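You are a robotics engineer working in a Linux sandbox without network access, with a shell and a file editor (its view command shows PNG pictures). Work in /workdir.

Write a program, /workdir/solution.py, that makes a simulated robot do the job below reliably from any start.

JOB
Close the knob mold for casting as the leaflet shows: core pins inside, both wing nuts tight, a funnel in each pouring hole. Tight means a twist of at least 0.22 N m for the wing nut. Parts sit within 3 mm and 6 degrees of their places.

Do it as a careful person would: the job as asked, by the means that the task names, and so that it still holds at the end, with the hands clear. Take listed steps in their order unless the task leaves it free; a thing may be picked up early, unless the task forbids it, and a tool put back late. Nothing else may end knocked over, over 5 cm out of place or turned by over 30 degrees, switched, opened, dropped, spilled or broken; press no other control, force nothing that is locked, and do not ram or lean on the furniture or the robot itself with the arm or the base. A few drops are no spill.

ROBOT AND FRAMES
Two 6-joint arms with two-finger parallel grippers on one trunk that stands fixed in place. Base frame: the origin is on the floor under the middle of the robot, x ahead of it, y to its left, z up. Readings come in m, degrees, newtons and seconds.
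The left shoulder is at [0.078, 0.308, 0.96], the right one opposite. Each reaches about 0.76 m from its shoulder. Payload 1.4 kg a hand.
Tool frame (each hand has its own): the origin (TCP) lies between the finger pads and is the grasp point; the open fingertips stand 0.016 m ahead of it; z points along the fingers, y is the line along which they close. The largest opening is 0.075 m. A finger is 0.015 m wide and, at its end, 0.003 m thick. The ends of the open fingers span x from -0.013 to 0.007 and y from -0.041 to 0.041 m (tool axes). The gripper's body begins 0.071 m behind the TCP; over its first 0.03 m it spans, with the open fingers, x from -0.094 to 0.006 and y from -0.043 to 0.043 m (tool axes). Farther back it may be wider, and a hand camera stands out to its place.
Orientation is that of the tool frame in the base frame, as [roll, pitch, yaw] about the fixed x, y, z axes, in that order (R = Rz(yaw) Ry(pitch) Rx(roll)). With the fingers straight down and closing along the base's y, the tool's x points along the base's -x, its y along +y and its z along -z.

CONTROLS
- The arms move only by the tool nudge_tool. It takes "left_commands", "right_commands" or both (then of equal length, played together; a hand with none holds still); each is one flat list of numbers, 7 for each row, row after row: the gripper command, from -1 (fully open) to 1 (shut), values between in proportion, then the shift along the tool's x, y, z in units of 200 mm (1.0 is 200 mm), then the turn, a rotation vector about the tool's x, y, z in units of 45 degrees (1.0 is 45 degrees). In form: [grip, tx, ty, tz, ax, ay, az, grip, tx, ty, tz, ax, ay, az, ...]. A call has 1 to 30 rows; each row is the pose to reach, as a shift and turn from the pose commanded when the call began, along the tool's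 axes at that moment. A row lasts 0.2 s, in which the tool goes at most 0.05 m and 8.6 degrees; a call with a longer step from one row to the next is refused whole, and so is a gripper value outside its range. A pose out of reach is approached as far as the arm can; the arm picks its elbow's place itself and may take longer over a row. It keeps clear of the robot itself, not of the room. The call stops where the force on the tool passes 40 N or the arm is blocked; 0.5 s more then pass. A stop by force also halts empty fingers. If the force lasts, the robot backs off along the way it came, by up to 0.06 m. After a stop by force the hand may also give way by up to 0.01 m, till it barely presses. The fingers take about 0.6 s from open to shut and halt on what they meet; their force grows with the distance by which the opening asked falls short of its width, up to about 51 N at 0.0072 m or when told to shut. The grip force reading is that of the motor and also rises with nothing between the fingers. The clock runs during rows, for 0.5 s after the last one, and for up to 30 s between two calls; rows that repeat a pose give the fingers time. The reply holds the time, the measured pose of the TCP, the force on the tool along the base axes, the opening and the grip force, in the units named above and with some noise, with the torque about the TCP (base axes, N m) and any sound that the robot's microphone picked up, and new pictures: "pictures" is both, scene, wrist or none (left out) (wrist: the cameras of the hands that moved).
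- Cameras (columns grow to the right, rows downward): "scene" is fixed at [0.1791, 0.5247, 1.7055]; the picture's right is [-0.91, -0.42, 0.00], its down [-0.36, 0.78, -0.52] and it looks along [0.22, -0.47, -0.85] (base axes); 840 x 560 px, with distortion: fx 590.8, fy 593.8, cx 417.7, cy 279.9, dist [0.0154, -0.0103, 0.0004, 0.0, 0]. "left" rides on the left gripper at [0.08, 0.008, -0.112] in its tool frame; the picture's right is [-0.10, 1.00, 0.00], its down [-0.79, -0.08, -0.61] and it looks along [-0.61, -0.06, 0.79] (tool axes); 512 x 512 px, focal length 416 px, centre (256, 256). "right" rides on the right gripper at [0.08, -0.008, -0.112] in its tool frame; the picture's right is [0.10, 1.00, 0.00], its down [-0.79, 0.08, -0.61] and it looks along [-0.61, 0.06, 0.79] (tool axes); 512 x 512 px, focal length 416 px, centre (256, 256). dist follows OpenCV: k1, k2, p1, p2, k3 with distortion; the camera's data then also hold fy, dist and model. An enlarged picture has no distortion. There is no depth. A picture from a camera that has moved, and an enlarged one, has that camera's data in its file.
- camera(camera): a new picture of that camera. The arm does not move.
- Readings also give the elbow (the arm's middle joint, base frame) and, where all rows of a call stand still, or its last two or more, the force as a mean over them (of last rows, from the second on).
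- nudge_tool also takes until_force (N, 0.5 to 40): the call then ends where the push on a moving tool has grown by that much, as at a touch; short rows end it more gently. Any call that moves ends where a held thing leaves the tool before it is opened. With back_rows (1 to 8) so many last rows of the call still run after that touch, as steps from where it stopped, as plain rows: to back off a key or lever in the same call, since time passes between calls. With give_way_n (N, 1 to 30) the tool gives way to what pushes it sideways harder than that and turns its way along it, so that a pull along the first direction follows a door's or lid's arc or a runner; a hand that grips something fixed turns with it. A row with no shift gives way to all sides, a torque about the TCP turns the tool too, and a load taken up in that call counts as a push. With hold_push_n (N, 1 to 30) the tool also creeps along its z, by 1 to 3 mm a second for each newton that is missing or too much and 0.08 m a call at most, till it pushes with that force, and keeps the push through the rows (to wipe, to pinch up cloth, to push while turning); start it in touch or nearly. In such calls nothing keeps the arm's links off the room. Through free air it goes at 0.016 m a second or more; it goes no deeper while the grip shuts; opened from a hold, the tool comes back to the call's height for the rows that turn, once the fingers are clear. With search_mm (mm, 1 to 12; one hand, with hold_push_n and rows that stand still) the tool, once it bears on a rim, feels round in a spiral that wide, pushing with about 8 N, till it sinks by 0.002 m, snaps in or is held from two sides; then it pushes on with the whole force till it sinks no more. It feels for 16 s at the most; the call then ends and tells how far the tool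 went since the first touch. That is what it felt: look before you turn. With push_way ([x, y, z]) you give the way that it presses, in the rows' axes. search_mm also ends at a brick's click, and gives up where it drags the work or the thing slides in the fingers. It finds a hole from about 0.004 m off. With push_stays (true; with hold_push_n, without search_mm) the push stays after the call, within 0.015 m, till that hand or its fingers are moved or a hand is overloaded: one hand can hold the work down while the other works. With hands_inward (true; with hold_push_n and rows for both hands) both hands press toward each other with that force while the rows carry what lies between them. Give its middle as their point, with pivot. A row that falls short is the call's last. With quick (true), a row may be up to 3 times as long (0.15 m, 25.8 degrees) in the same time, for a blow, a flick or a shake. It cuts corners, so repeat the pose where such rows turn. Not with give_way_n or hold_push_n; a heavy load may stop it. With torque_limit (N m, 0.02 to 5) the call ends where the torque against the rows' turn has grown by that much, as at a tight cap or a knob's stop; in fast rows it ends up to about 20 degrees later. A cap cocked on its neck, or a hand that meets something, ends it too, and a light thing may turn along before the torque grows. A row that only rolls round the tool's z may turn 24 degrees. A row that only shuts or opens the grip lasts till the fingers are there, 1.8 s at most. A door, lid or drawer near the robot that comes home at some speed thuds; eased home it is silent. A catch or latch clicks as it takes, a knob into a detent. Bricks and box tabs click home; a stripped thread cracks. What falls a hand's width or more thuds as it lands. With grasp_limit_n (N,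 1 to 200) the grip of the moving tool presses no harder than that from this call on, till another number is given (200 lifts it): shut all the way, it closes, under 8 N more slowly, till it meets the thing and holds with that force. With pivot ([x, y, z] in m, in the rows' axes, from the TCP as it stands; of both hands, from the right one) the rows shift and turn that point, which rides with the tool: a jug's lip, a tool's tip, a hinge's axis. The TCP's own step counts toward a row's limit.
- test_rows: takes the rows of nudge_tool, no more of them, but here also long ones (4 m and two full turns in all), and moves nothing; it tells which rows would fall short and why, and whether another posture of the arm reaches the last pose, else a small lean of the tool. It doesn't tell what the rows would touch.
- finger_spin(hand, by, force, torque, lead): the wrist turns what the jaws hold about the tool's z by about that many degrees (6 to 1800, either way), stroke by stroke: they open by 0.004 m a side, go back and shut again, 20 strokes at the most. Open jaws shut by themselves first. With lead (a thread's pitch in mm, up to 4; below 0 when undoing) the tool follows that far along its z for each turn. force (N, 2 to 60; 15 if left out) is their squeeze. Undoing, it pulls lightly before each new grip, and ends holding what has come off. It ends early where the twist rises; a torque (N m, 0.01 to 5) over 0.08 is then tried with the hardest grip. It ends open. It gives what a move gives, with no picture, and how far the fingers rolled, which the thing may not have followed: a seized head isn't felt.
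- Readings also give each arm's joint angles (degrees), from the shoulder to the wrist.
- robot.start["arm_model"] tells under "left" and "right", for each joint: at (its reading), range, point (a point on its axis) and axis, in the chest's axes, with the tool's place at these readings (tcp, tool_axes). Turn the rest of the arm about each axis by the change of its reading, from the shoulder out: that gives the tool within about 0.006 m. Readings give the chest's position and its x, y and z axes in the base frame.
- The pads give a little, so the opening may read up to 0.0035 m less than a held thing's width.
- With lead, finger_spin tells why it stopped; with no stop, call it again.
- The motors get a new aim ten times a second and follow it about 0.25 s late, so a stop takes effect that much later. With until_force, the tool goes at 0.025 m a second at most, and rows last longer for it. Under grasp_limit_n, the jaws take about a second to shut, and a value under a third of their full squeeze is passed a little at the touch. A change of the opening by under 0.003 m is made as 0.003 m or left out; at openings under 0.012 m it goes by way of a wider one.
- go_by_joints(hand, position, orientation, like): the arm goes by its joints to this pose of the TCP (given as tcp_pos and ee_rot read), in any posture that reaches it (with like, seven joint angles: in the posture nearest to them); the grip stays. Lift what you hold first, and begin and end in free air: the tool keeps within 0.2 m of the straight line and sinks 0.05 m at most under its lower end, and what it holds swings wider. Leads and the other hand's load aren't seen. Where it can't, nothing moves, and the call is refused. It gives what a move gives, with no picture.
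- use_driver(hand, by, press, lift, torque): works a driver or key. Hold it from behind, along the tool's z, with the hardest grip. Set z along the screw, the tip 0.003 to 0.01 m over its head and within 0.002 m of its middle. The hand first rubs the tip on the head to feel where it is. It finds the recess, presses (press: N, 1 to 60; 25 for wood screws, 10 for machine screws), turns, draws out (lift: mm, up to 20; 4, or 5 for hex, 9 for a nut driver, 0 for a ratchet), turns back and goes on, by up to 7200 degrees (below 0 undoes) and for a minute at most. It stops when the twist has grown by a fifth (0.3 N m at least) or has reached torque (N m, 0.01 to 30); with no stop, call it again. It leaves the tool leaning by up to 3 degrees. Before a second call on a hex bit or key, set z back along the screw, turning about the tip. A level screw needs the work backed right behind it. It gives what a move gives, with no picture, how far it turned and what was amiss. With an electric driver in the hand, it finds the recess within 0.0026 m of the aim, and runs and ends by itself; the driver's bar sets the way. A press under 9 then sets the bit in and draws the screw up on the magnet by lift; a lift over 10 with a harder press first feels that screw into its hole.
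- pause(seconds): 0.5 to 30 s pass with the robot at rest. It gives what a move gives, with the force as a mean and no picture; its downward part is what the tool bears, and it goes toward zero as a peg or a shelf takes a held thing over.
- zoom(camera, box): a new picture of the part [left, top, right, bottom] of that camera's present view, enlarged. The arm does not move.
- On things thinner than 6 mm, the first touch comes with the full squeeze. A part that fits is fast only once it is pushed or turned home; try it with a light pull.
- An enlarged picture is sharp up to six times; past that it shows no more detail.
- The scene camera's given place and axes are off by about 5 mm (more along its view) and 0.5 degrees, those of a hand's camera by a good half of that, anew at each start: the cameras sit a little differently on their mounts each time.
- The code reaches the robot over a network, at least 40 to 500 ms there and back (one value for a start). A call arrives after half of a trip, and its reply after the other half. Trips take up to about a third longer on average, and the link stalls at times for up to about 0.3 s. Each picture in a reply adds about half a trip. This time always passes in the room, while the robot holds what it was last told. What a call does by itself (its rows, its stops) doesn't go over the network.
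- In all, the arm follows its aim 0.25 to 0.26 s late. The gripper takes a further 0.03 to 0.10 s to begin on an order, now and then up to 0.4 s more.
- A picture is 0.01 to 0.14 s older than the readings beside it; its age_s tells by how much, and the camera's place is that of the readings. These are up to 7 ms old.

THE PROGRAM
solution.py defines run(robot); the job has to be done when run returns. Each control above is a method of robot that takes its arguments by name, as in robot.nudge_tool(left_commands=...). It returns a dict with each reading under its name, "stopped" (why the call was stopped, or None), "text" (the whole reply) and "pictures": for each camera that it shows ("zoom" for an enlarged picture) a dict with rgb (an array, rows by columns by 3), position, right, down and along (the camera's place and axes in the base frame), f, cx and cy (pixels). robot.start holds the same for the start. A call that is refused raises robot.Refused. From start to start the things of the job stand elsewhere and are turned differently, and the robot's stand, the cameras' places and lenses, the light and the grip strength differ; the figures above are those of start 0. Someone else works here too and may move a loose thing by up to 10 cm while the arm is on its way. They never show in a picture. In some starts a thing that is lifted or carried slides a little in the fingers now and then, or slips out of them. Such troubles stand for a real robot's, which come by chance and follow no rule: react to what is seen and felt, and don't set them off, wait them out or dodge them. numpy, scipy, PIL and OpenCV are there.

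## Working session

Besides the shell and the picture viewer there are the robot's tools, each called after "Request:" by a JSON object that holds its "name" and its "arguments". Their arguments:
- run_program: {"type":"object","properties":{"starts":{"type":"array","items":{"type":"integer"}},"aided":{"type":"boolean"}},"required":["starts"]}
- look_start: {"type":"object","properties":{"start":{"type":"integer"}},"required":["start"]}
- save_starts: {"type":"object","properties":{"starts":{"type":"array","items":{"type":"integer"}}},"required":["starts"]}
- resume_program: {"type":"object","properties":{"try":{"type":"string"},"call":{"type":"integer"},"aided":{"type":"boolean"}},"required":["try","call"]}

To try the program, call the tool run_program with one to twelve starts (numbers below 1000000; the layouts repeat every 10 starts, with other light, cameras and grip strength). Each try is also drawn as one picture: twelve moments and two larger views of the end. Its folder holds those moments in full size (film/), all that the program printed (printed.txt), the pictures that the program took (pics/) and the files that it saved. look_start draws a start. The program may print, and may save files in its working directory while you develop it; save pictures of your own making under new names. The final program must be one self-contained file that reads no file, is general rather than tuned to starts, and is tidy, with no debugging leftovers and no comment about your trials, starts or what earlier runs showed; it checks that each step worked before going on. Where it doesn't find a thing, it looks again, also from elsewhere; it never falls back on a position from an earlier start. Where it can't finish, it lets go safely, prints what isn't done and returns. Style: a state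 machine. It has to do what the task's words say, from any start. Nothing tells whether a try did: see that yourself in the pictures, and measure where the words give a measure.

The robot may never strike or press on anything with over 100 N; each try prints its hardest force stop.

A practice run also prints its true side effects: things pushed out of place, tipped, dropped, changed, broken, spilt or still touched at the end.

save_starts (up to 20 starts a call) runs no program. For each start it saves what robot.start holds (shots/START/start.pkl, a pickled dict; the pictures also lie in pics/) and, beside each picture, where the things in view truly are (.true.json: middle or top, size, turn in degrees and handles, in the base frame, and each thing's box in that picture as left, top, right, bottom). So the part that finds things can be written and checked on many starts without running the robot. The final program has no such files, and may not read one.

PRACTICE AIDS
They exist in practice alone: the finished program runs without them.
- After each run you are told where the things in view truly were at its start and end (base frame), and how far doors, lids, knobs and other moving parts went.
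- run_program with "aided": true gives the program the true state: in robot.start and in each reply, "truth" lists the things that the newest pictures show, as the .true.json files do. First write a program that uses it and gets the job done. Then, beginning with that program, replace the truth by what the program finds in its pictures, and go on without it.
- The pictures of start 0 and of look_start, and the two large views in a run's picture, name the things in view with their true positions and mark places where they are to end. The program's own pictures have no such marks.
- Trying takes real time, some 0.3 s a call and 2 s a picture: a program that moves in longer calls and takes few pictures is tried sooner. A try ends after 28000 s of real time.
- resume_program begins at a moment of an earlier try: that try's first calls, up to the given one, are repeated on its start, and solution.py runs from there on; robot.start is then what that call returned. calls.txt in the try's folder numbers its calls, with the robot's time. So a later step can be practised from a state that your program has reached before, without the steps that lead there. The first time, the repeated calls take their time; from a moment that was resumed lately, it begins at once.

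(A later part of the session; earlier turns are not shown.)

```bash
cd /workdir && cat src/n_bench.py
```

```text
# ---------------------------------------------------------------- handling the parts

def upright(kind, T, goal):
    """The pose at a goal that is turned least from T, among those that look the same."""
    if kind.round or kind is NUT:
        return frame(aligning(T[:3, 2], goal[:3, 2]) @ T[:3, :3], goal[:3, 3])
    return min(goal @ kind.twins, key=lambda G: norm(gap(G, T)[3:]))


class Insertion:
    """The steps by which a held part is put into its seat."""

    STUD = stud_shape()

    def __init__(self, bench, leg):
        self.bench, self.arm, self.turned = bench, leg.arm, leg.end
        self.kind = leg.arm.load[0].kind
        self.seat = min(bench.free_seats(self.kind), key=lambda S: norm(gap(bench.base.pose @ S, leg.end)[:2]))
        self.entry, self.tries = self.kind.entry, 0
        self.sides = self.arm.sides(self.tool(self.entry))

    def place(self, height):
        return upright(self.kind, self.turned, self.bench.base.pose @ self.seat) @ shift(z=height)

    def tool(self, height):
        return self.place(height) @ inv(self.arm.load[1])

    def miss(self):
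        return gap(self.arm.pose() @ self.arm.load[1], self.place(0))

    def survey(self):
        """See the seat past the held part, from near by."""
        bench, arm, T = self.bench, self.arm, self.tool(self.entry)
        if self.kind.small:
            there = raised(T, 32 * MM)
        else:
            rise = MAT_Z + 0.125 - self.place(self.entry)[2, 3]
            there = max((shift(*(T[:3, 1] * side + rise * EZ)) @ T for side in (-0.05, 0.05)), key=arm.room)
        bench.travel(arm, raised(there, 0.012))
        arm.stroke(there, self.sides, 12 * MM)
        bench.look(arm, True)
        if self.kind is NUT:
            self.spot_stud()
        if min(arm.room(self.tool(0)), arm.room(self.tool(self.entry + 20 * MM))) < -3 * DEG:
            raise Setback(f'the {self.kind.name} has turned in the fingers')
        if not self.kind.small:
            bench.travel(arm, self.tool(self.entry + 25 * MM))
        arm.droop_gain[:] = 0.8

    def spot_stud(self):
        """The plate has play on the studs, so the stud itself is measured."""
        bench = self.bench
        foot = bench.base.pose @ shift(*self.seat[:2, 3])
        view = bench.screen(self.arm.picture(apply(foot, [(x, x, 0.083 + z) for x in (-0.02, 0.02) for z in (-0.02, 0.02)])), bench.base)
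        fit = best_of(fit_pose([view], self.STUD, foot @ shift(x, y), spread((1, 1, 0.01), 0.01), MM, None, foot)
                      for x, y in product((-0.7 * MM, 0, 0.7 * MM), repeat=2))
        note('stud', fit.support, fit.count, gap(fit.pose, foot))
        trace('stud', view, [(self.STUD, fit.pose), (bench.mold(), bench.base.pose)])
        if fit.support > 0.5 and norm(gap(fit.pose, foot)[:2]) < 2 * MM:
            self.seat = shift(*(inv(bench.base.pose) @ fit.pose)[:2, 3], self.seat[2, 3])

    def gauge(self, gain):
        """A small part that bears on the rim tells how far from the camera it is held."""
        arm = self.arm
        thing, hold = arm.load
        ray = unit(thing.pose[:3, 3] - (arm.pose() @ arm.mount)[:3, 3])
        deeper = gain * np.clip(self.miss()[2] - self.entry, -4 * MM, 4 * MM) / -ray[2]
        arm.load = thing, inv(arm.pose()) @ shift(*(deeper * ray)) @ arm.pose() @ hold

    def touch_rim(self):
        self.arm.stroke(self.tool(self.entry - 5 * MM) @ shift(y=5 * MM), self.sides, 25 * MM, free=False)
        self.bench.look(self.arm)
        note('gauge', self.miss(), self.arm.value('ft_force').tolist())
        self.gauge(1.0)

    def hover(self, most):
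        """Come down to just over the entry, till that repeats well."""
        for count in range(most):
            self.arm.stroke(self.tool(self.entry + 3 * MM), self.sides)
            self.bench.look(self.arm)
            note('hover', self.miss())
            if norm(self.miss()[:2]) < (0.9 if count else 0.5) * MM:
                break

    def enter(self):
        """Lower the part into its guide, with each try a little farther off the aim. Tells whether it is in."""
        arm = self.arm
        aim, inside = self.entry - np.array((9, 4.2) if self.entry > 8 * MM else (6, 2.2)) * MM
        aside = 0.5 * MM * np.sqrt(max(self.tries - 1, 0)) * np.array([np.cos(2.4 * self.tries), np.sin(2.4 * self.tries)])
        self.tries += 1
        arm.stroke(shift(*aside) @ self.tool(aim), self.sides, self.entry + 20 * MM - aim, free=False)
        note('down', self.miss(), arm.value('ft_force').tolist())
        if self.miss()[2] > inside - 1.2 * MM:
            self.bench.look(arm)
            note('seen', self.miss())
        height = self.miss()[2]
        if height > inside + MM and self.kind.small:
            self.gauge(0.6)
        return height <= inside

    def press(self):
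        """Push the part home; the plate is let go just short, with the fingertips clear of the half beneath it."""
        end = 3 * MM if self.kind is PLATE else -7 * MM
        self.arm.glide(shift(*self.miss()[:2]) @ self.tool(end), 5 * MM, free=False)
        note('seat', self.miss(), self.arm.value('ft_force').tolist())


class Bench(Finder):
    """Taking parts up, carrying them and putting them in."""

    def __init__(self, robot):
        super().__init__(robot)
        self.grasped = []       # arm and pose of the tool for each grasp so far; they aren't liked a second time
        self.lost_at = None

    def lose(self, thing):
        self.things.remove(thing)
        self.lost_at = thing.middle()

    # -- planning

    def relief_ahead(self, thing, kinds):
        """The relief without a thing, as it will be once the parts of some kinds are in their seats."""
        return self.relief(thing, more=[Thing(kind, self.base.pose @ seat) for kind in kinds for seat in self.free_seats(kind)])

    def source(self, thing, relief):
        """The station at which a resting thing is taken up. A grasp that was tried before costs more."""
        station = Station(self.arms, relief, thing.kind.grasps, thing.kind.equals(raised(thing.pose, relief.lift(thing))))
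        if not thing.kind.small and self.on_mold(thing.middle()):       # the shut fingers must not catch the part beneath
            for costs, tools in zip(station.costs, station.tools):
                costs[np.isinf(relief.crowding(tools, thing.kind.grasps[0].width))] = np.inf
        for arm, T in self.grasped:
            tools = station.tools[self.arms.index(arm)]
            alike = np.linalg.norm(tools[:, :3, :3] - T[:3, :3], axis=(1, 2)) < 0.25
            station.costs[self.arms.index(arm)] += 2 * (alike & (np.linalg.norm(tools[:, :3, 3] - T[:3, 3], axis=1) < 0.015))
        return station

    def toil(self, thing, relief):
        """The cost of the best way to take a thing up."""
        return (self.source(thing, relief).costs + [grasp.cost for grasp in thing.kind.grasps]).min()

    def goal(self, kind, relief, grasps, slack=0.0):
        """The station at which a kind of part is let go in one of its seats."""
        poses = [self.base.pose @ seat @ twin for seat in self.free_seats(kind) for twin in (PIN if kind is NUT else kind).twins]
        slack += {PLATE: 12, PIN: -1}.get(kind, 4) * MM
        station = Station(self.arms, relief, grasps, poses, slack=slack, rise=kind.entry + 20 * MM)
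        station.costs[:, [not grasp.final for grasp in grasps]] = np.inf
        return station

    def plan_taking(self, things):
        """The first leg for the handiest of some resting things, or None."""
        options = []
        for thing in things:
            now, later = self.relief(thing), self.relief_ahead(thing, PARTS[:PARTS.index(thing.kind)])
            source, goal = self.source(thing, now), self.goal(thing.kind, later, thing.kind.grasps)
            costs = source.costs + [grasp.cost for grasp in thing.kind.grasps]
            if np.isfinite(costs.min()):
                options.append((min((costs + goal.costs).min(), costs.min() + 20), thing, now.lift(thing), later, source, goal))
        for _, thing, lift, relief, source, goal in sorted(options, key=lambda option: option[0]):
            kind = thing.kind
            leg = plan_carry(self.arms, relief, kind, kind.grasps, source.costs, goal, kind is self.due())
            if leg:
                note('plan', kind.name, leg.arm.hand, leg.cost, leg.final, 'w', leg.grasp.width, 'lean put', 180 - tilt(leg.end @ leg.grasp.pose) / DEG, 'part tilt', tilt(leg.end) / DEG)
                leg.thing = thing
                leg.start = raised(source.parts[self.arms.index(leg.arm), kind.grasps.index(leg.grasp)], -lift)
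                return leg
        return None

    def plan_onward(self, leg):
        """A leg toward the seat for a thing as it truly sits in the fingers, or None."""
        (thing, hold), relief = leg.arm.load, self.relief()
        grasps = [*thing.kind.grasps, Grasp(inv(hold), leg.grasp.width, leg.grasp.opening)]
        outset = np.full((2, len(grasps)), np.inf)
        outset[self.arms.index(leg.arm), -1] = 0
        return plan_carry(self.arms, relief, thing.kind, grasps, outset, self.goal(thing.kind, relief, grasps, 1.5 * MM), True)

    # -- taking up and letting go

    def approach(self, leg):
        """Go over a thing and look at it. Returns where to close the fingers, or None if the plan no longer fits."""
        arm, thing, pose, kind = leg.arm, leg.thing, leg.start, leg.thing.kind
        arm.grip = 1 - 2 * leg.grasp.opening / 0.075
        self.travel(arm, raised(pose @ leg.grasp.pose, 0.05))
        if not self.spot(arm, thing, 0.02):
            self.lose(thing)
            raise Setback(f'the {kind.name} is not where it was')
        now = min(kind.equals(thing.pose), key=lambda P: norm(gap(P, pose)[3:]))
        if kind.round and tilt(thing.pose) < 25 * DEG:
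            now = upright(kind, pose, thing.pose)
        change = gap(now @ shift(*kind.middle), pose @ shift(*kind.middle))
        note('approach', change, 'lean', 180 - tilt(now @ leg.grasp.pose) / DEG)
        if norm(change[:2]) > 12 * MM or norm(change[3:]) > 10 * DEG or arm.room(now @ leg.grasp.pose) < DEG:
            return None
        thing.pose = now if kind.round else min(thing.pose @ kind.twins, key=lambda P: norm(gap(P, now)[3:]))
        return now @ leg.grasp.pose

    def straddle(self, leg, T):
        """Bring the open fingers round a thing. A low grasp is surest with the tips touching down."""
        arm, relief = leg.arm, self.relief(leg.thing)
        low = relief.gaps(raised(T, relief.lift(leg.thing))[None], gripper_points(leg.grasp.opening))[0, 0] < 3 * MM
        arm.glide(raised(T, 0.03))
        arm.reach(raised(T, 7 * MM * low), 1.5 * MM)
        if low:
            arm.glide(raised(T, -2 * MM), 4 * MM, free=False)
        miss = gap(arm.pose(), T)
        note('straddle', low, miss, arm.value('ft_force').tolist())
        if norm(miss[:2]) > 4.5 * MM or abs(miss[2]) > (6.5 if low else 4.5) * MM:
            raise Setback(f'the fingers did not get to the {leg.thing.kind.name}')

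    def take(self, leg, T):
        arm, thing = leg.arm, leg.thing
        self.grasped.append((arm, T))
        self.straddle(leg, T)
        arm.set_opening(0)
        note('closed', arm.opening(), arm.value('finger_force'), gap(arm.pose(), T))
        if not leg.grasp.holds(arm.opening()):
            arm.set_opening(max(leg.grasp.opening, arm.opening() + 6 * MM))
            raise Setback(f'the fingers missed the {thing.kind.name}')
        hold = inv(arm.pose()) @ thing.pose
        hold[1, 3] -= (inv(arm.pose()) @ T)[1, 3]
        arm.load = thing, hold
        arm.droop_gain[:] = 0.8
        arm.glide(raised(arm.pose(), 0.05))
        thing.pose = arm.pose() @ hold
        if leg.grasp.rough:
            return
        view = self.screen(arm.picture(thing.corners(8 * MM)))
        seen = self.spot_load(arm, view, True)
        trace('load', view, [(thing.shape, thing.pose)])
        if not seen:
            raise Setback(f'the {thing.kind.name} sits oddly in the fingers')

    def release(self, arm, opening):
        thing, hold = arm.load
        thing.pose, thing.shape, arm.load = arm.pose() @ hold, thing.kind.shape, None
        arm.play([arm.read()], free=False)
        arm.set_opening(opening)
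        arm.droop_gain[:] = 0.8
        arm.glide(raised(arm.pose(), 0.045))

    def put_down(self, leg, planned):
        """Set the held thing on the mat, to be taken up anew. Where it has slid in the fingers and the arm
        can't make up for that, the tool keeps to its planned pose."""
        arm = leg.arm
        (thing, hold), relief = arm.load, self.relief()
        floor, exact = apply(leg.end, thing.kind.corners)[:, 2].min(), leg.end @ inv(hold)
        for share in np.linspace(0, 1, 5):
            T = moved(exact, share * gap(planned, exact))
            T = raised(T, floor - apply(T @ hold, thing.kind.corners)[:, 2].min())
            if np.isfinite(strain(arm, T, leg.grasp.opening) + relief.crowding(raised(T, 3 * MM)[None], leg.grasp.opening)):
                break
        self.travel(arm, raised(T, 0.03))
        arm.glide(raised(T, 0.008))
        arm.glide(raised(T, -0.004), 4 * MM, free=False)
        note('relay', share, gap(arm.pose(), T), arm.value('ft_force').tolist())
        self.release(arm, leg.grasp.opening)
        if tilt(thing.pose) < 40 * DEG:
            thing.pose = frame(levelled(thing.pose)[:3, :3], (*thing.pose[:2, 3], floor))
        if not self.spot(arm, thing, 0.02):
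            self.lose(thing)

    def put_back(self, leg):
        """Set the held thing down where it was taken up."""
        self.put_down(Leg(leg.arm, leg.grasp, leg.start, False, 0), self.grasped[-1][1])

    def push(self, thing):
        """Shove a thing that can't be taken where it lies. Tells whether there was a way to do so."""
        plan = plan_push(self.arms, self.relief(thing), self.relief(), thing)
        if plan is None:
            return False
        arm, first, last = plan
        arm.grip = 1.0
        self.travel(arm, raised(first, 0.05))
        before = thing.middle()
        note('push', thing.kind.name, arm.hand, (before / MM).round().tolist(), gap(last, first), 180 - tilt(first) / DEG)
        if not self.spot(arm, thing, 0.02):
            self.lose(thing)
        elif norm((thing.middle() - before)[:2]) < 10 * MM:
            first, last = (shift(*(thing.middle() - before)[:2]) @ T for T in (first, last))
            arm.glide(raised(first, 0.02))
            arm.reach(first, 1.5 * MM, 2)
            arm.glide(last, 6 * MM, free=False)
            arm.glide(shift(*(8 * MM * unit(gap(first, last)[:3]))) @ arm.pose(), 6 * MM)
            arm.glide(raised(arm.pose(), 0.05))
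            thing.pose = shift(*(gap(last, first)[:2] * 0.7)) @ thing.pose
            self.lose(thing)
        return True

    # -- putting in

    def look(self, arm, afresh=False):
        """Measure the held thing and the mold in the same pictures."""
        thing, hold = arm.load
        thing.pose = arm.pose() @ hold
        views = [self.screen(arm.picture())]
        if thing.kind.small:
            views.append(self.screen(arm.picture(thing.corners(14 * MM))))
        if not self.spot_load(arm, views[-1]):
            raise Setback(f'the {thing.kind.name} sits oddly in the fingers')
        seen = not afresh and self.spot_mold(views, 0, 1) or self.spot_mold(views, 0.015)
        trace('look', views[-1], [(thing.shape, thing.pose), (self.mold(), self.base.pose)])
        if not seen and (afresh or thing.kind.small):
            raise Setback('the mold is not where it was')
        return views[-1]

    def insert(self, leg):
        """Bring the held thing over its seat, lower it into its guide and press it home. Returns that seat."""
        job = Insertion(self, leg)
        for attempt in range(4):
            job.survey()
            if job.kind is NUT and not attempt:
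                job.touch_rim()
            for hovers in (3, 1, 1, 1):
                job.hover(hovers)
                if job.enter():
                    job.press()
                    self.release(leg.arm, leg.grasp.opening)
                    return inv(self.base.pose) @ job.place(0)
            leg.arm.glide(raised(leg.arm.pose(), 0.02), 8 * MM)
        raise Setback(f'the {job.kind.name} does not go in')

    def check_seat(self, thing, seat, arm=None):
        """Look at a thing that was let go at a seat, and note it as seated if it is. The hand that let go of a small
        one may judge alone; otherwise it takes views from two sides."""
        kind, views, eyes = thing.kind, [], []
        thing.seat, thing.pose = None, self.base.pose @ seat
        fit, sits = best_of([]), False
        for count in range(int(arm is None or not kind.small), 4):
            if count:
                arm = self.overlook(thing.middle(), self.relief(), 0.24, eyes) or self.find_mold()
            fresh = [arm.picture()] + ([arm.picture(thing.corners(0.02))] if kind.small else [])
            eyes.append(fresh[0].pose[:3, 3])
            before = self.base.pose
            if not self.spot_mold(fresh, 0.015):
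                continue
            place = thing.pose = self.base.pose @ seat
            for view in views:
                view.carry(self.base.pose @ inv(before))
            views.append(self.screen(fresh[-1]))
            starts = [place] + [T for view in views for _, T in search_pose(view, kind.shape, [place], 6 * MM, thing, level=False)]
            prior = spread((1, 1, 2), 3) if kind.small and len(views) == 1 else spread(3, 3)
            fit = best_of(fit_pose(views, kind.shape, T, prior, 3 * MM, thing, place) for T in starts)
            if not kind.small:
                level = fit_pose(views, kind.shape, place, spread((3, 3, 0.1), (0.02, 0.02, 3), place[:3, :3]), 2 * MM, thing)
                note('   level', level.support, fit.support, gap(fit.pose, place))
                fit = level if level.support > max(0.7, fit.support - 0.12) else fit
            off = inv(place) @ fit.pose
            note('PLACED', kind.name, len(views), fit.support, fit.count, gap(off, np.eye(4)))
            trace('placed', views[-1], [(kind.shape, fit.pose), (self.mold(), self.base.pose)])
            sits = norm(off[:2, 3]) < 3.5 * MM and off[2, 3] < 2.5 * MM and tilt(off) < (6 if kind.small else 1.5) * DEG
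            if sits and fit.support > 0.6 and (kind.small or len(views) > 1):
                break
        if fit.support < 0.5 or not likely(views[-1], kind, fit.pose):
            self.lose(thing)
            raise Setback(f'the {kind.name} did not stay in its place')
        if not sits:
            thing.pose = fit.pose
            raise Setback(f'the {kind.name} does not sit right')
        thing.seat = seat if kind.small else seat @ flat(off)
        thing.pose = self.base.pose @ thing.seat
```

```bash
cd /workdir && cat src/q_job.py src/e_kinds.py
```

```text
# ---------------------------------------------------------------- the job

class State(Enum):
    CALIBRATE = auto()      # find the clamp base, and learn from it where the arms and cameras truly are
    SURVEY = auto()         # measure the board, the leaflet and the large parts
    SEARCH = auto()         # look for the parts that are missing
    CHOOSE = auto()         # decide what the leaflet, or a mishap, asks for next
    PUSH = auto()           # shove a part that can't be taken where it lies
    TAKE = auto()           # take up the chosen part
    RELAY = auto()          # set it on the mat, for a better grasp or for the other hand
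    INSERT = auto()         # put it into its seat and see that it sits there
    SCREW = auto()          # run a wing nut down its stud
    TIGHTEN = auto()        # tighten both wing nuts in turn
    AUDIT = auto()          # look at the mold afresh
    RECOVER = auto()        # after a setback, get the hands free and clear
    FINISH = auto()         # park the arms and report
    END = auto()


class Job(Fitter):
    """The state machine: each state has a method that does its work and returns the next state."""

    MOST_SETBACKS, MOST_ROUNDS = 24, 110

    def __init__(self, robot):
        super().__init__(robot)
        self.leg = self.stuck = None
        self.cleared = set()                    # loose parts that the growing mold won't hem in
        self.failed = self.trouble = None       # the state that met the last setback, and what that was
        self.setbacks = self.rounds = 0
        self.tight = self.doubted = self.audited = False

    def run(self, state=State.CALIBRATE):
        while state is not State.END:
            try:
                note('>>', state.name)
                state = getattr(self, 'do_' + state.name.lower())()
            except (Setback, self.robot.Refused) as setback:
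                note('SETBACK', state.name, setback)
                self.setbacks += 1
                self.trouble = str(setback)
                if state is not State.RECOVER:
                    self.failed = state
                state = State.RECOVER if self.setbacks < self.MOST_SETBACKS else State.FINISH

    def loose(self, *kinds):
        return [thing for thing in self.things if thing.kind in kinds and thing.seat is None]

    def do_calibrate(self):
        if not any(self.find_base(x, y) for x, y in ((0.43, 0.1), (0.5, 0.0), (0.38, 0.2), (0.38, -0.1), (0.52, 0.2))):
            raise Setback('the clamp base is not to be found')
        if not all(self.learn(arm) for arm in self.arms):
            raise Setback('the clamp base is not seen well enough')
        self.place_board(self.base.pose @ turn(EZ, np.pi / 2))
        return State.SURVEY

    def do_survey(self):
        self.survey()
        return State.SEARCH

    def do_search(self):
        around, self.lost_at = self.lost_at, None
        if around is not None and self.on_mold(around, 0.05):
            self.doubted = True
            self.find_mold()
        self.search(around)
        note('found', [(t.kind.name[-4:], *(t.middle() / MM).round().astype(int).tolist(), round(tilt(t.pose) / DEG)) for t in self.loose(*PARTS)])
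        kind = self.due()
        if kind and not self.loose(kind):
            self.setbacks += self.MOST_SETBACKS // 4
            raise Setback(f'a {kind.name} is not to be found')
        for thing in self.loose(kind):
            for seat in self.free_seats(kind):
                off = inv(self.base.pose @ seat) @ thing.pose
                if norm(off[:2, 3]) < 4 * MM and abs(off[2, 3]) < 8 * MM and tilt(off) < 8 * DEG:
                    thing.seat = seat @ flat(off) if kind is NUT else seat
        return State.CHOOSE

    def do_choose(self):
        self.rounds += 1
        kind = self.due()
        strays = [thing for thing in self.loose(*PARTS) if self.on_mold(thing.middle())]
        if self.rounds > self.MOST_ROUNDS:
            return State.FINISH
        if self.lost_at is not None or kind and not self.loose(kind):
            return State.SEARCH
        if not strays:
            if self.doubted:
                return State.AUDIT
            if set(self.seated(NUT)) - self.run_in:
                return State.SCREW
            if kind in (FUNNEL, None) and not self.tight:
                return State.TIGHTEN
            if kind is None:
                return State.FINISH if self.audited else State.AUDIT
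        wanted = strays or self.hemmed_in() or self.loose(kind)
        self.leg = self.plan_taking(wanted) or self.plan_taking(self.blocking(wanted))
        self.stuck = wanted[0]
        return State.TAKE if self.leg else State.PUSH

    def hemmed_in(self):
        """A part, if there is one, that is better moved now, since the mold will stand in the way when its turn comes."""
        for thing in self.loose(*PARTS[PARTS.index(self.due()) + 1:]) if not self.seated(TEAL) else ():
            if thing not in self.cleared:
                later = self.toil(thing, self.relief_ahead(thing, PARTS[:PARTS.index(thing.kind) + thing.kind.small]))
                if thing.kind.small and later > 4.5 and later >= self.toil(thing, self.relief(thing)) + 2:
                    return [thing]
                self.cleared.add(thing)
        return []

    def blocking(self, wanted):
        """The loose parts without which one of those wanted could be taken."""
        return [other for other in self.loose(*PARTS) if other not in wanted and any(
            norm(other.middle() - thing.middle()) < 0.15 
            and self.toil(thing, self.relief(thing, other)) < self.toil(thing, self.relief(thing))
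            for thing in wanted)]

    def do_push(self):
        thing = self.stuck
        if not self.push(thing):
            self.cleared.add(thing)
            if thing.kind is self.due() or self.on_mold(thing.middle()):
                self.lose(thing)
                raise Setback(f'there is no way to take the {thing.kind.name}')
        return State.CHOOSE

    def do_take(self):
        leg = self.leg
        self.audited = False
        T = self.approach(leg)
        if T is None:
            return State.CHOOSE
        self.take(leg, T)
        if not leg.final:
            return State.RELAY
        onward = self.plan_onward(leg)
        if onward is None:
            raise Setback(f'there is no way on with the {leg.thing.kind.name}')
        leg.end, leg.grasp = onward.end, onward.grasp
        return State.INSERT if onward.final else State.RELAY

    def do_relay(self):
        self.put_down(self.leg, self.leg.end @ self.leg.grasp.pose)
        return State.CHOOSE

    def do_insert(self):
        self.check_seat(self.leg.thing, self.insert(self.leg), self.leg.arm)
        return State.CHOOSE

    def do_screw(self):
        nut = next(nut for nut in self.seated(NUT) if nut not in self.run_in)
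        arm = self.visit(nut)
        for _ in range(5):
            strokes = int((nut.seat[2, 3] - self.LOWEST - 0.8 * MM) / (self.PITCH / 2))
            met = strokes < 1
            if not met:
                met = self.run_down(arm, nut, min(strokes, 6))
                self.spot_nut(arm, nut)
            if met and nut.seat[2, 3] < self.THREADED:
                self.run_in.add(nut)
                return State.CHOOSE
        if nut.seat[2, 3] > self.THREADED + 1.5 * MM:
            nut.seat = None
        raise Setback('a wing nut does not run down its stud')

    def do_tighten(self):
        """Each nut eases as the other one is turned, so they take turns till neither gives any more."""
        nuts, held = self.seated(NUT), False
        for count in range(40):
            nut = nuts[count % 2]
            arm = self.visit(nut)
            holds, swept = self.tighten(arm, nut)
            turned = self.spot_nut(arm, nut)
            note('tighten', arm.hand, holds, swept / DEG, turned / DEG)
            if held and holds and abs(turned) < 8 * DEG and swept < 130 * DEG:
                self.tight = True
                return State.CHOOSE
            held = holds
        raise Setback('the wing nuts do not get tight')

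    def do_audit(self):
        """Check the uppermost parts in the mold: these are the ones that a mishap can have shifted."""
        self.find_mold()
        for thing in next((things for things in map(self.seated, PARTS[::-1]) if things), []):
            if thing.kind is NUT:
                self.visit(thing)
            else:
                self.check_seat(thing, thing.seat)
        self.doubted, self.audited = False, True
        return State.CHOOSE

    def do_recover(self):
        for arm in self.arms:
            if arm.load:
                arm.set_opening(0)
                if arm.opening() < 2 * MM:
                    (thing, hold), arm.load = arm.load, None
                    thing.pose, thing.shape = arm.pose() @ hold, thing.kind.shape
                    self.lose(thing)
            if arm.pose()[2, 3] < MAT_Z + 0.125:
                arm.glide(raised(arm.pose(), 0.045))
            if arm.load:
                self.put_back(self.leg)
        self.doubted |= self.failed in (State.INSERT, State.SCREW, State.TIGHTEN)
        return self.failed if self.failed in (State.CALIBRATE, State.SURVEY) else State.CHOOSE

    def do_finish(self):
        for arm in sorted(self.arms, key=lambda arm: arm not in self.working):
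            for step in (lambda: arm.load and self.put_back(self.leg), lambda: self.park(arm)):
                try:
                    step()
                except (Setback, self.robot.Refused) as setback:
                    self.trouble, arm.load = str(setback), None
        undone = [f'{len(self.free_seats(kind))} x {kind.name} not in place' for kind in PARTS if self.free_seats(kind)]
        undone += [] if self.tight else ['wing nuts not tight']
        if undone:
            print(f'Not done: {", ".join(undone)}. Last trouble: {self.trouble}.')
        else:
            print('The mold is closed: core pins inside, both wing nuts tight, a funnel in each pouring hole.')
        return State.END


# ---------------------------------------------------------------- how each kind of part is held and how it rests

class Grasp:
    """The tool's pose in a part's frame, the part's width there, and how far to open for it.

    Only a final grasp may take the part to its seat. In a rough one the part turns as it likes; that needs a
    given direction of the part to point up."""

    def __init__(self, pose, width, opening, cost=0.0, final=True, up=None):
        self.pose, self.width, self.opening, self.cost, self.final = pose, width, opening, cost, final
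        self.rough, self.up = up is not None, up

    def holds(self, opening):
        return (4 * MM if self.rough else self.width - 4.5 * MM) < opening < self.opening - 3 * MM


class Kind:
    """A kind of part: its shape, the turns that leave it unchanged, its grasps and its ways of resting."""

    def __init__(self, name, shape, twins):
        self.name, self.shape = name, shape
        self.twins = np.array([turn(EZ, 2 * np.pi * i / twins) for i in range(twins)])
        self.round = twins > 2
        self.corners = shape.corners()
        self.middle = (self.corners.min(0) + self.corners.max(0)) / 2
        self.small = np.ptp(self.corners, axis=0).max() < 0.06
        self.grasps, self.rests, self.seats, self.entry = [], [], [], 0.0
        self.proof, self.hues, self.saturations, self.slants = 0.75, (0, 360), (0, 1), (0,)

    def _offer(self, grasp, spare=2.0):
        points = apply(grasp.pose, gripper_points(grasp.opening))
        if min(hull.distance(points).min() for hull in self.shape.hulls) > spare * MM:
            self.grasps.append(grasp)

    def pinched(self, closing, height, width, depths, pitches, final=56):
        """Add grasps that close along an axis at a height, with the fingertips so deep past that point.

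        Those pitched by more than final degrees only serve to move the part elsewhere."""
        down = frame(np.column_stack([np.cross(closing, -EZ), closing, -EZ]), (0, 0, height * MM))
        for depth, pitch, (spare, cost) in product(depths, pitches, ((14, 0), (7, 3))):
            pose = down @ turn(EY, -pitch * DEG) @ shift(z=(depth - 14.5) * MM)
            self._offer(Grasp(pose, width * MM, (width + spare) * MM, cost + 0.25 * (max(depths) - depth),
                              abs(pitch) <= final))
        return self

    def clasped(self, width, floors, offsets, overlap, slanted=(27, 35, 42, 49)):
        """Add grasps across a block, with the lowest fingertip at a floor and both so far below its top.

        Slanted, rolled and skewed ones reach farther, but the block may turn in them."""
        square = product([0], range(-30, 21, 10), (0, -6, 6, -12, 12))
        skewed = product((0, -8, 8, -16, 16), slanted, (0, -6, 6, -12, 12))
        for (yaw, pitch, roll), (rank, floor), x in product([*square, *skewed], enumerate(floors), offsets):
            opening = min(width + (13 + 0.5 * abs(yaw) if roll else 20), 75)
            open_tips, shut_tips = (np.array([[(u, side * half, 15) for u in (-6, 6)] for side in (-1, 1)]) * MM
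                                    for half in (opening / 2 + 3, width / 2))
            pose = turn(EZ, yaw * DEG) @ turn(EX, roll * DEG) @ tool_turn(0, pitch) @ shift(z=-7 * MM)
            pose = shift(x * MM, 0, (floor - 0.42 * abs(roll)) * MM - apply(pose, open_tips)[..., 2].min()) @ pose
            if yaw * roll >= 0 and apply(pose, shut_tips)[..., 2].min(1).max() < self.corners[:, 2].max() - overlap * MM:
                cost = 1.5 * rank + (abs(roll) + 0.7 * abs(yaw)) / 4 + 3 * abs(x) / max(offsets)
                self._offer(Grasp(pose, width * MM, opening * MM, cost, abs(yaw) < 10 and pitch < 40), 3.5)
        return self

    def scooped(self, slant, height, yaws=range(0, 360, 15)):
        """Add rough grasps for the part lying at a slant, aimed at a height on its axis; at yaw 0 they close across that."""
        rest = self.flattest(self.grounded(slant))
        aim = apply(rest, (0, 0, height * MM)) * (1, 1, 0)
        for yaw, pitch in product(yaws, (-20, 0, 20, 30, 35, 40, 45)):
            width = 2 * np.abs((apply(rest, self.corners) - aim) @ tool_turn(yaw + 90)[:3, 1]).max()
            pose = shift(*aim) @ shift(z=(2.5 + abs(pitch) / 15) * MM) @ tool_turn(yaw + 90, pitch) @ shift(z=-14.5 * MM)
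            self._offer(Grasp(inv(rest) @ pose, width, 0.008 * np.ceil(width / 0.008 + 1), 5, False, rest[2, :3]))
        return self

    def flattest(self, T):
        """The pose of a lying part that is free to roll, rolled so that the axis it is pinched along is level."""
        if not self.small or not 25 * DEG < tilt(T) < 155 * DEG:
            return T
        side, axis = unit(np.cross(EZ, T[:3, 2])), T[:3, 2]
        pinched = frame(np.column_stack([np.cross(side, axis), side, axis]), T[:3, 3])
        return pinched if self.round else pinched @ turn(EZ, np.pi / 2)

    def equals(self, T):
        """All the poses that a part at T could be taken to have."""
        flat = self.flattest(T)
        if self.round:
            return flat @ (self.twins if flat is T else self.twins[::12])
        roll = abs(T[2, 0] - flat[2, 0])
        return np.vstack([P @ self.twins for P in [flat] * int(roll < np.sin(30 * DEG)) + [T] * int(roll > np.sin(6 * DEG))])

    def grounded(self, slant, roll=0.0):
        """The pose of the part, slanted about the x axis, with its lowest point on the origin's level."""
        T = turn(EX, slant * DEG) @ turn(EZ, roll)
        middle = apply(T, self.middle)
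        return shift(-middle[0], -middle[1], -apply(T, self.corners)[:, 2].min()) @ T

    def rests_at(self, angle, put=None):
        """Add a way of resting, and the slants at which the part may be let go to end that way."""
        self.rests.append((self.grounded(angle), [(self.grounded(a), abs(a - angle) * DEG) for a in put or (angle,)]))
        return self

    def looks(self, hues, saturations):
        self.hues, self.saturations = hues, saturations

    def lies(self, slants, proof):
        """Note the slants at which the part may be found, and how much of its lines must be seen to believe in it."""
        self.slants, self.proof = slants, proof

    def tinted(self, rgb):
        """Which pixels have the part's colour."""
        hue, saturation, value = cv2.split(cv2.cvtColor(rgb / np.float32(255), cv2.COLOR_RGB2HSV))
        return ((hue - self.hues[0]) % 360 <= self.hues[1] - self.hues[0]) & (value > 0.12) \
            & (saturation >= self.saturations[0]) & (saturation <= self.saturations[1])

    def lying(self, spot):
        """Poses, finely enough spaced for a search, in which the part may lie on a spot."""
        poses = []
        for slant in self.slants:
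            span = 360 if slant % 180 else 1 if self.round else 180
            poses += [shift(*spot) @ turn(EZ, yaw * DEG) @ self.grounded(slant)
                      for yaw in range(0, span, 12 if self.small else 4)]
        return poses

    def tumbled(self, spot):
        """Poses of all sorts, for a small part that leans on something at a spot."""
        poses = []
        for slant in np.linspace(0, 180, 10):
            rolls = 1 if self.round else max(1, round(8 * np.sin(slant * DEG)))
            for roll, yaw in product(np.arange(rolls) * np.pi / rolls, np.arange(18) * np.pi / 9):
                poses.append(shift(*spot) @ turn(EZ, yaw) @ self.grounded(slant, roll))
        return poses

    def goes_to(self, offsets, height, entry):
        """Note the part's places on the base, and how far above them it meets what guides it."""
        self.seats, self.entry = [shift(x * MM, 0, height * MM) for x in offsets], entry * MM
        return self


PINK = Kind('pink mold half', pink_shape(), 2).clasped(56, [7], (0, -22, 22, -43, 43), 7).rests_at(0)
TEAL = Kind('teal mold half', teal_shape(), 2).clasped(56, [6], (0, -22, 22, -43, 43), 8).rests_at(0)
PLATE = Kind('clamp plate', plate_shape(), 2).clasped(50, [-4, 1], (0, -25, 25, -50, 50), 6.3, (27, 35)).rests_at(0)
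PIN = Kind('core pin', pin_shape(), 24).pinched(EY, 23.5, 12, [4, 2, 0.5], range(-120, 121, 5)).scooped(90, 15).rests_at(90)
FUNNEL = Kind('funnel', funnel_shape(), 24).pinched(EY, 39, 34, [10], range(-120, 121, 5)).scooped(70, 22.5).rests_at(70)
NUT = Kind('wing nut', nut_shape(), 2).pinched(EY, 6, 17, [4, 1], range(-30, 41, 5))
NUT.pinched(EY, 6, 17, [4], (*range(-130, -30, 10), *range(50, 131, 10)), final=-1)
NUT.pinched(EX, 17.5, 45, [5, 2], (*range(0, 90, 5), *range(90, 270, 10), *range(270, 360, 5)), final=-1)
NUT.pinched(EX, 14, 45, [3, 1], (*range(70, 131, 5), *range(-130, -69, 5)), final=-1)
NUT.scooped(90, 16, (-15, 15, 165, 195)).scooped(117, 16, (-15, 15, 165, 195))
NUT.rests_at(117, (90, 117)).rests_at(0, (0, 15, -15, 30, -30))
PINK.goes_to([0], POCKET_FLOOR, 4.2)
PIN.goes_to([-CAVITY_X, CAVITY_X], 22.8, 10.4)
TEAL.goes_to([0], 38.7, 5.4)
PLATE.goes_to([0], 66.7, STUD_TOP - 66.7)
NUT.goes_to([-STUD_X, STUD_X], 84.0, STUD_TOP - 84.0)
FUNNEL.goes_to([-CAVITY_X, CAVITY_X], 59.8, 17.0)
PINK.looks((-65, 8), (0.08, 0.55))
TEAL.looks((150, 195), (0.28, 1))
PLATE.looks((-15, 32), (0.18, 0.7))
PIN.lies((0, 90, 180), 0.79)
NUT.lies((0, 90, 117), 0.66)
FUNNEL.lies((0, 70, 180), 0.66)
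PARTS = [PINK, PIN, TEAL, PLATE, NUT, FUNNEL]      # in the leaflet's order
BASE = Kind('clamp base', base_shape(), 2)
BOARD = Kind('board', board_shape(), 1)
LEAFLET = Kind('leaflet', leaflet_shape(), 1)
```

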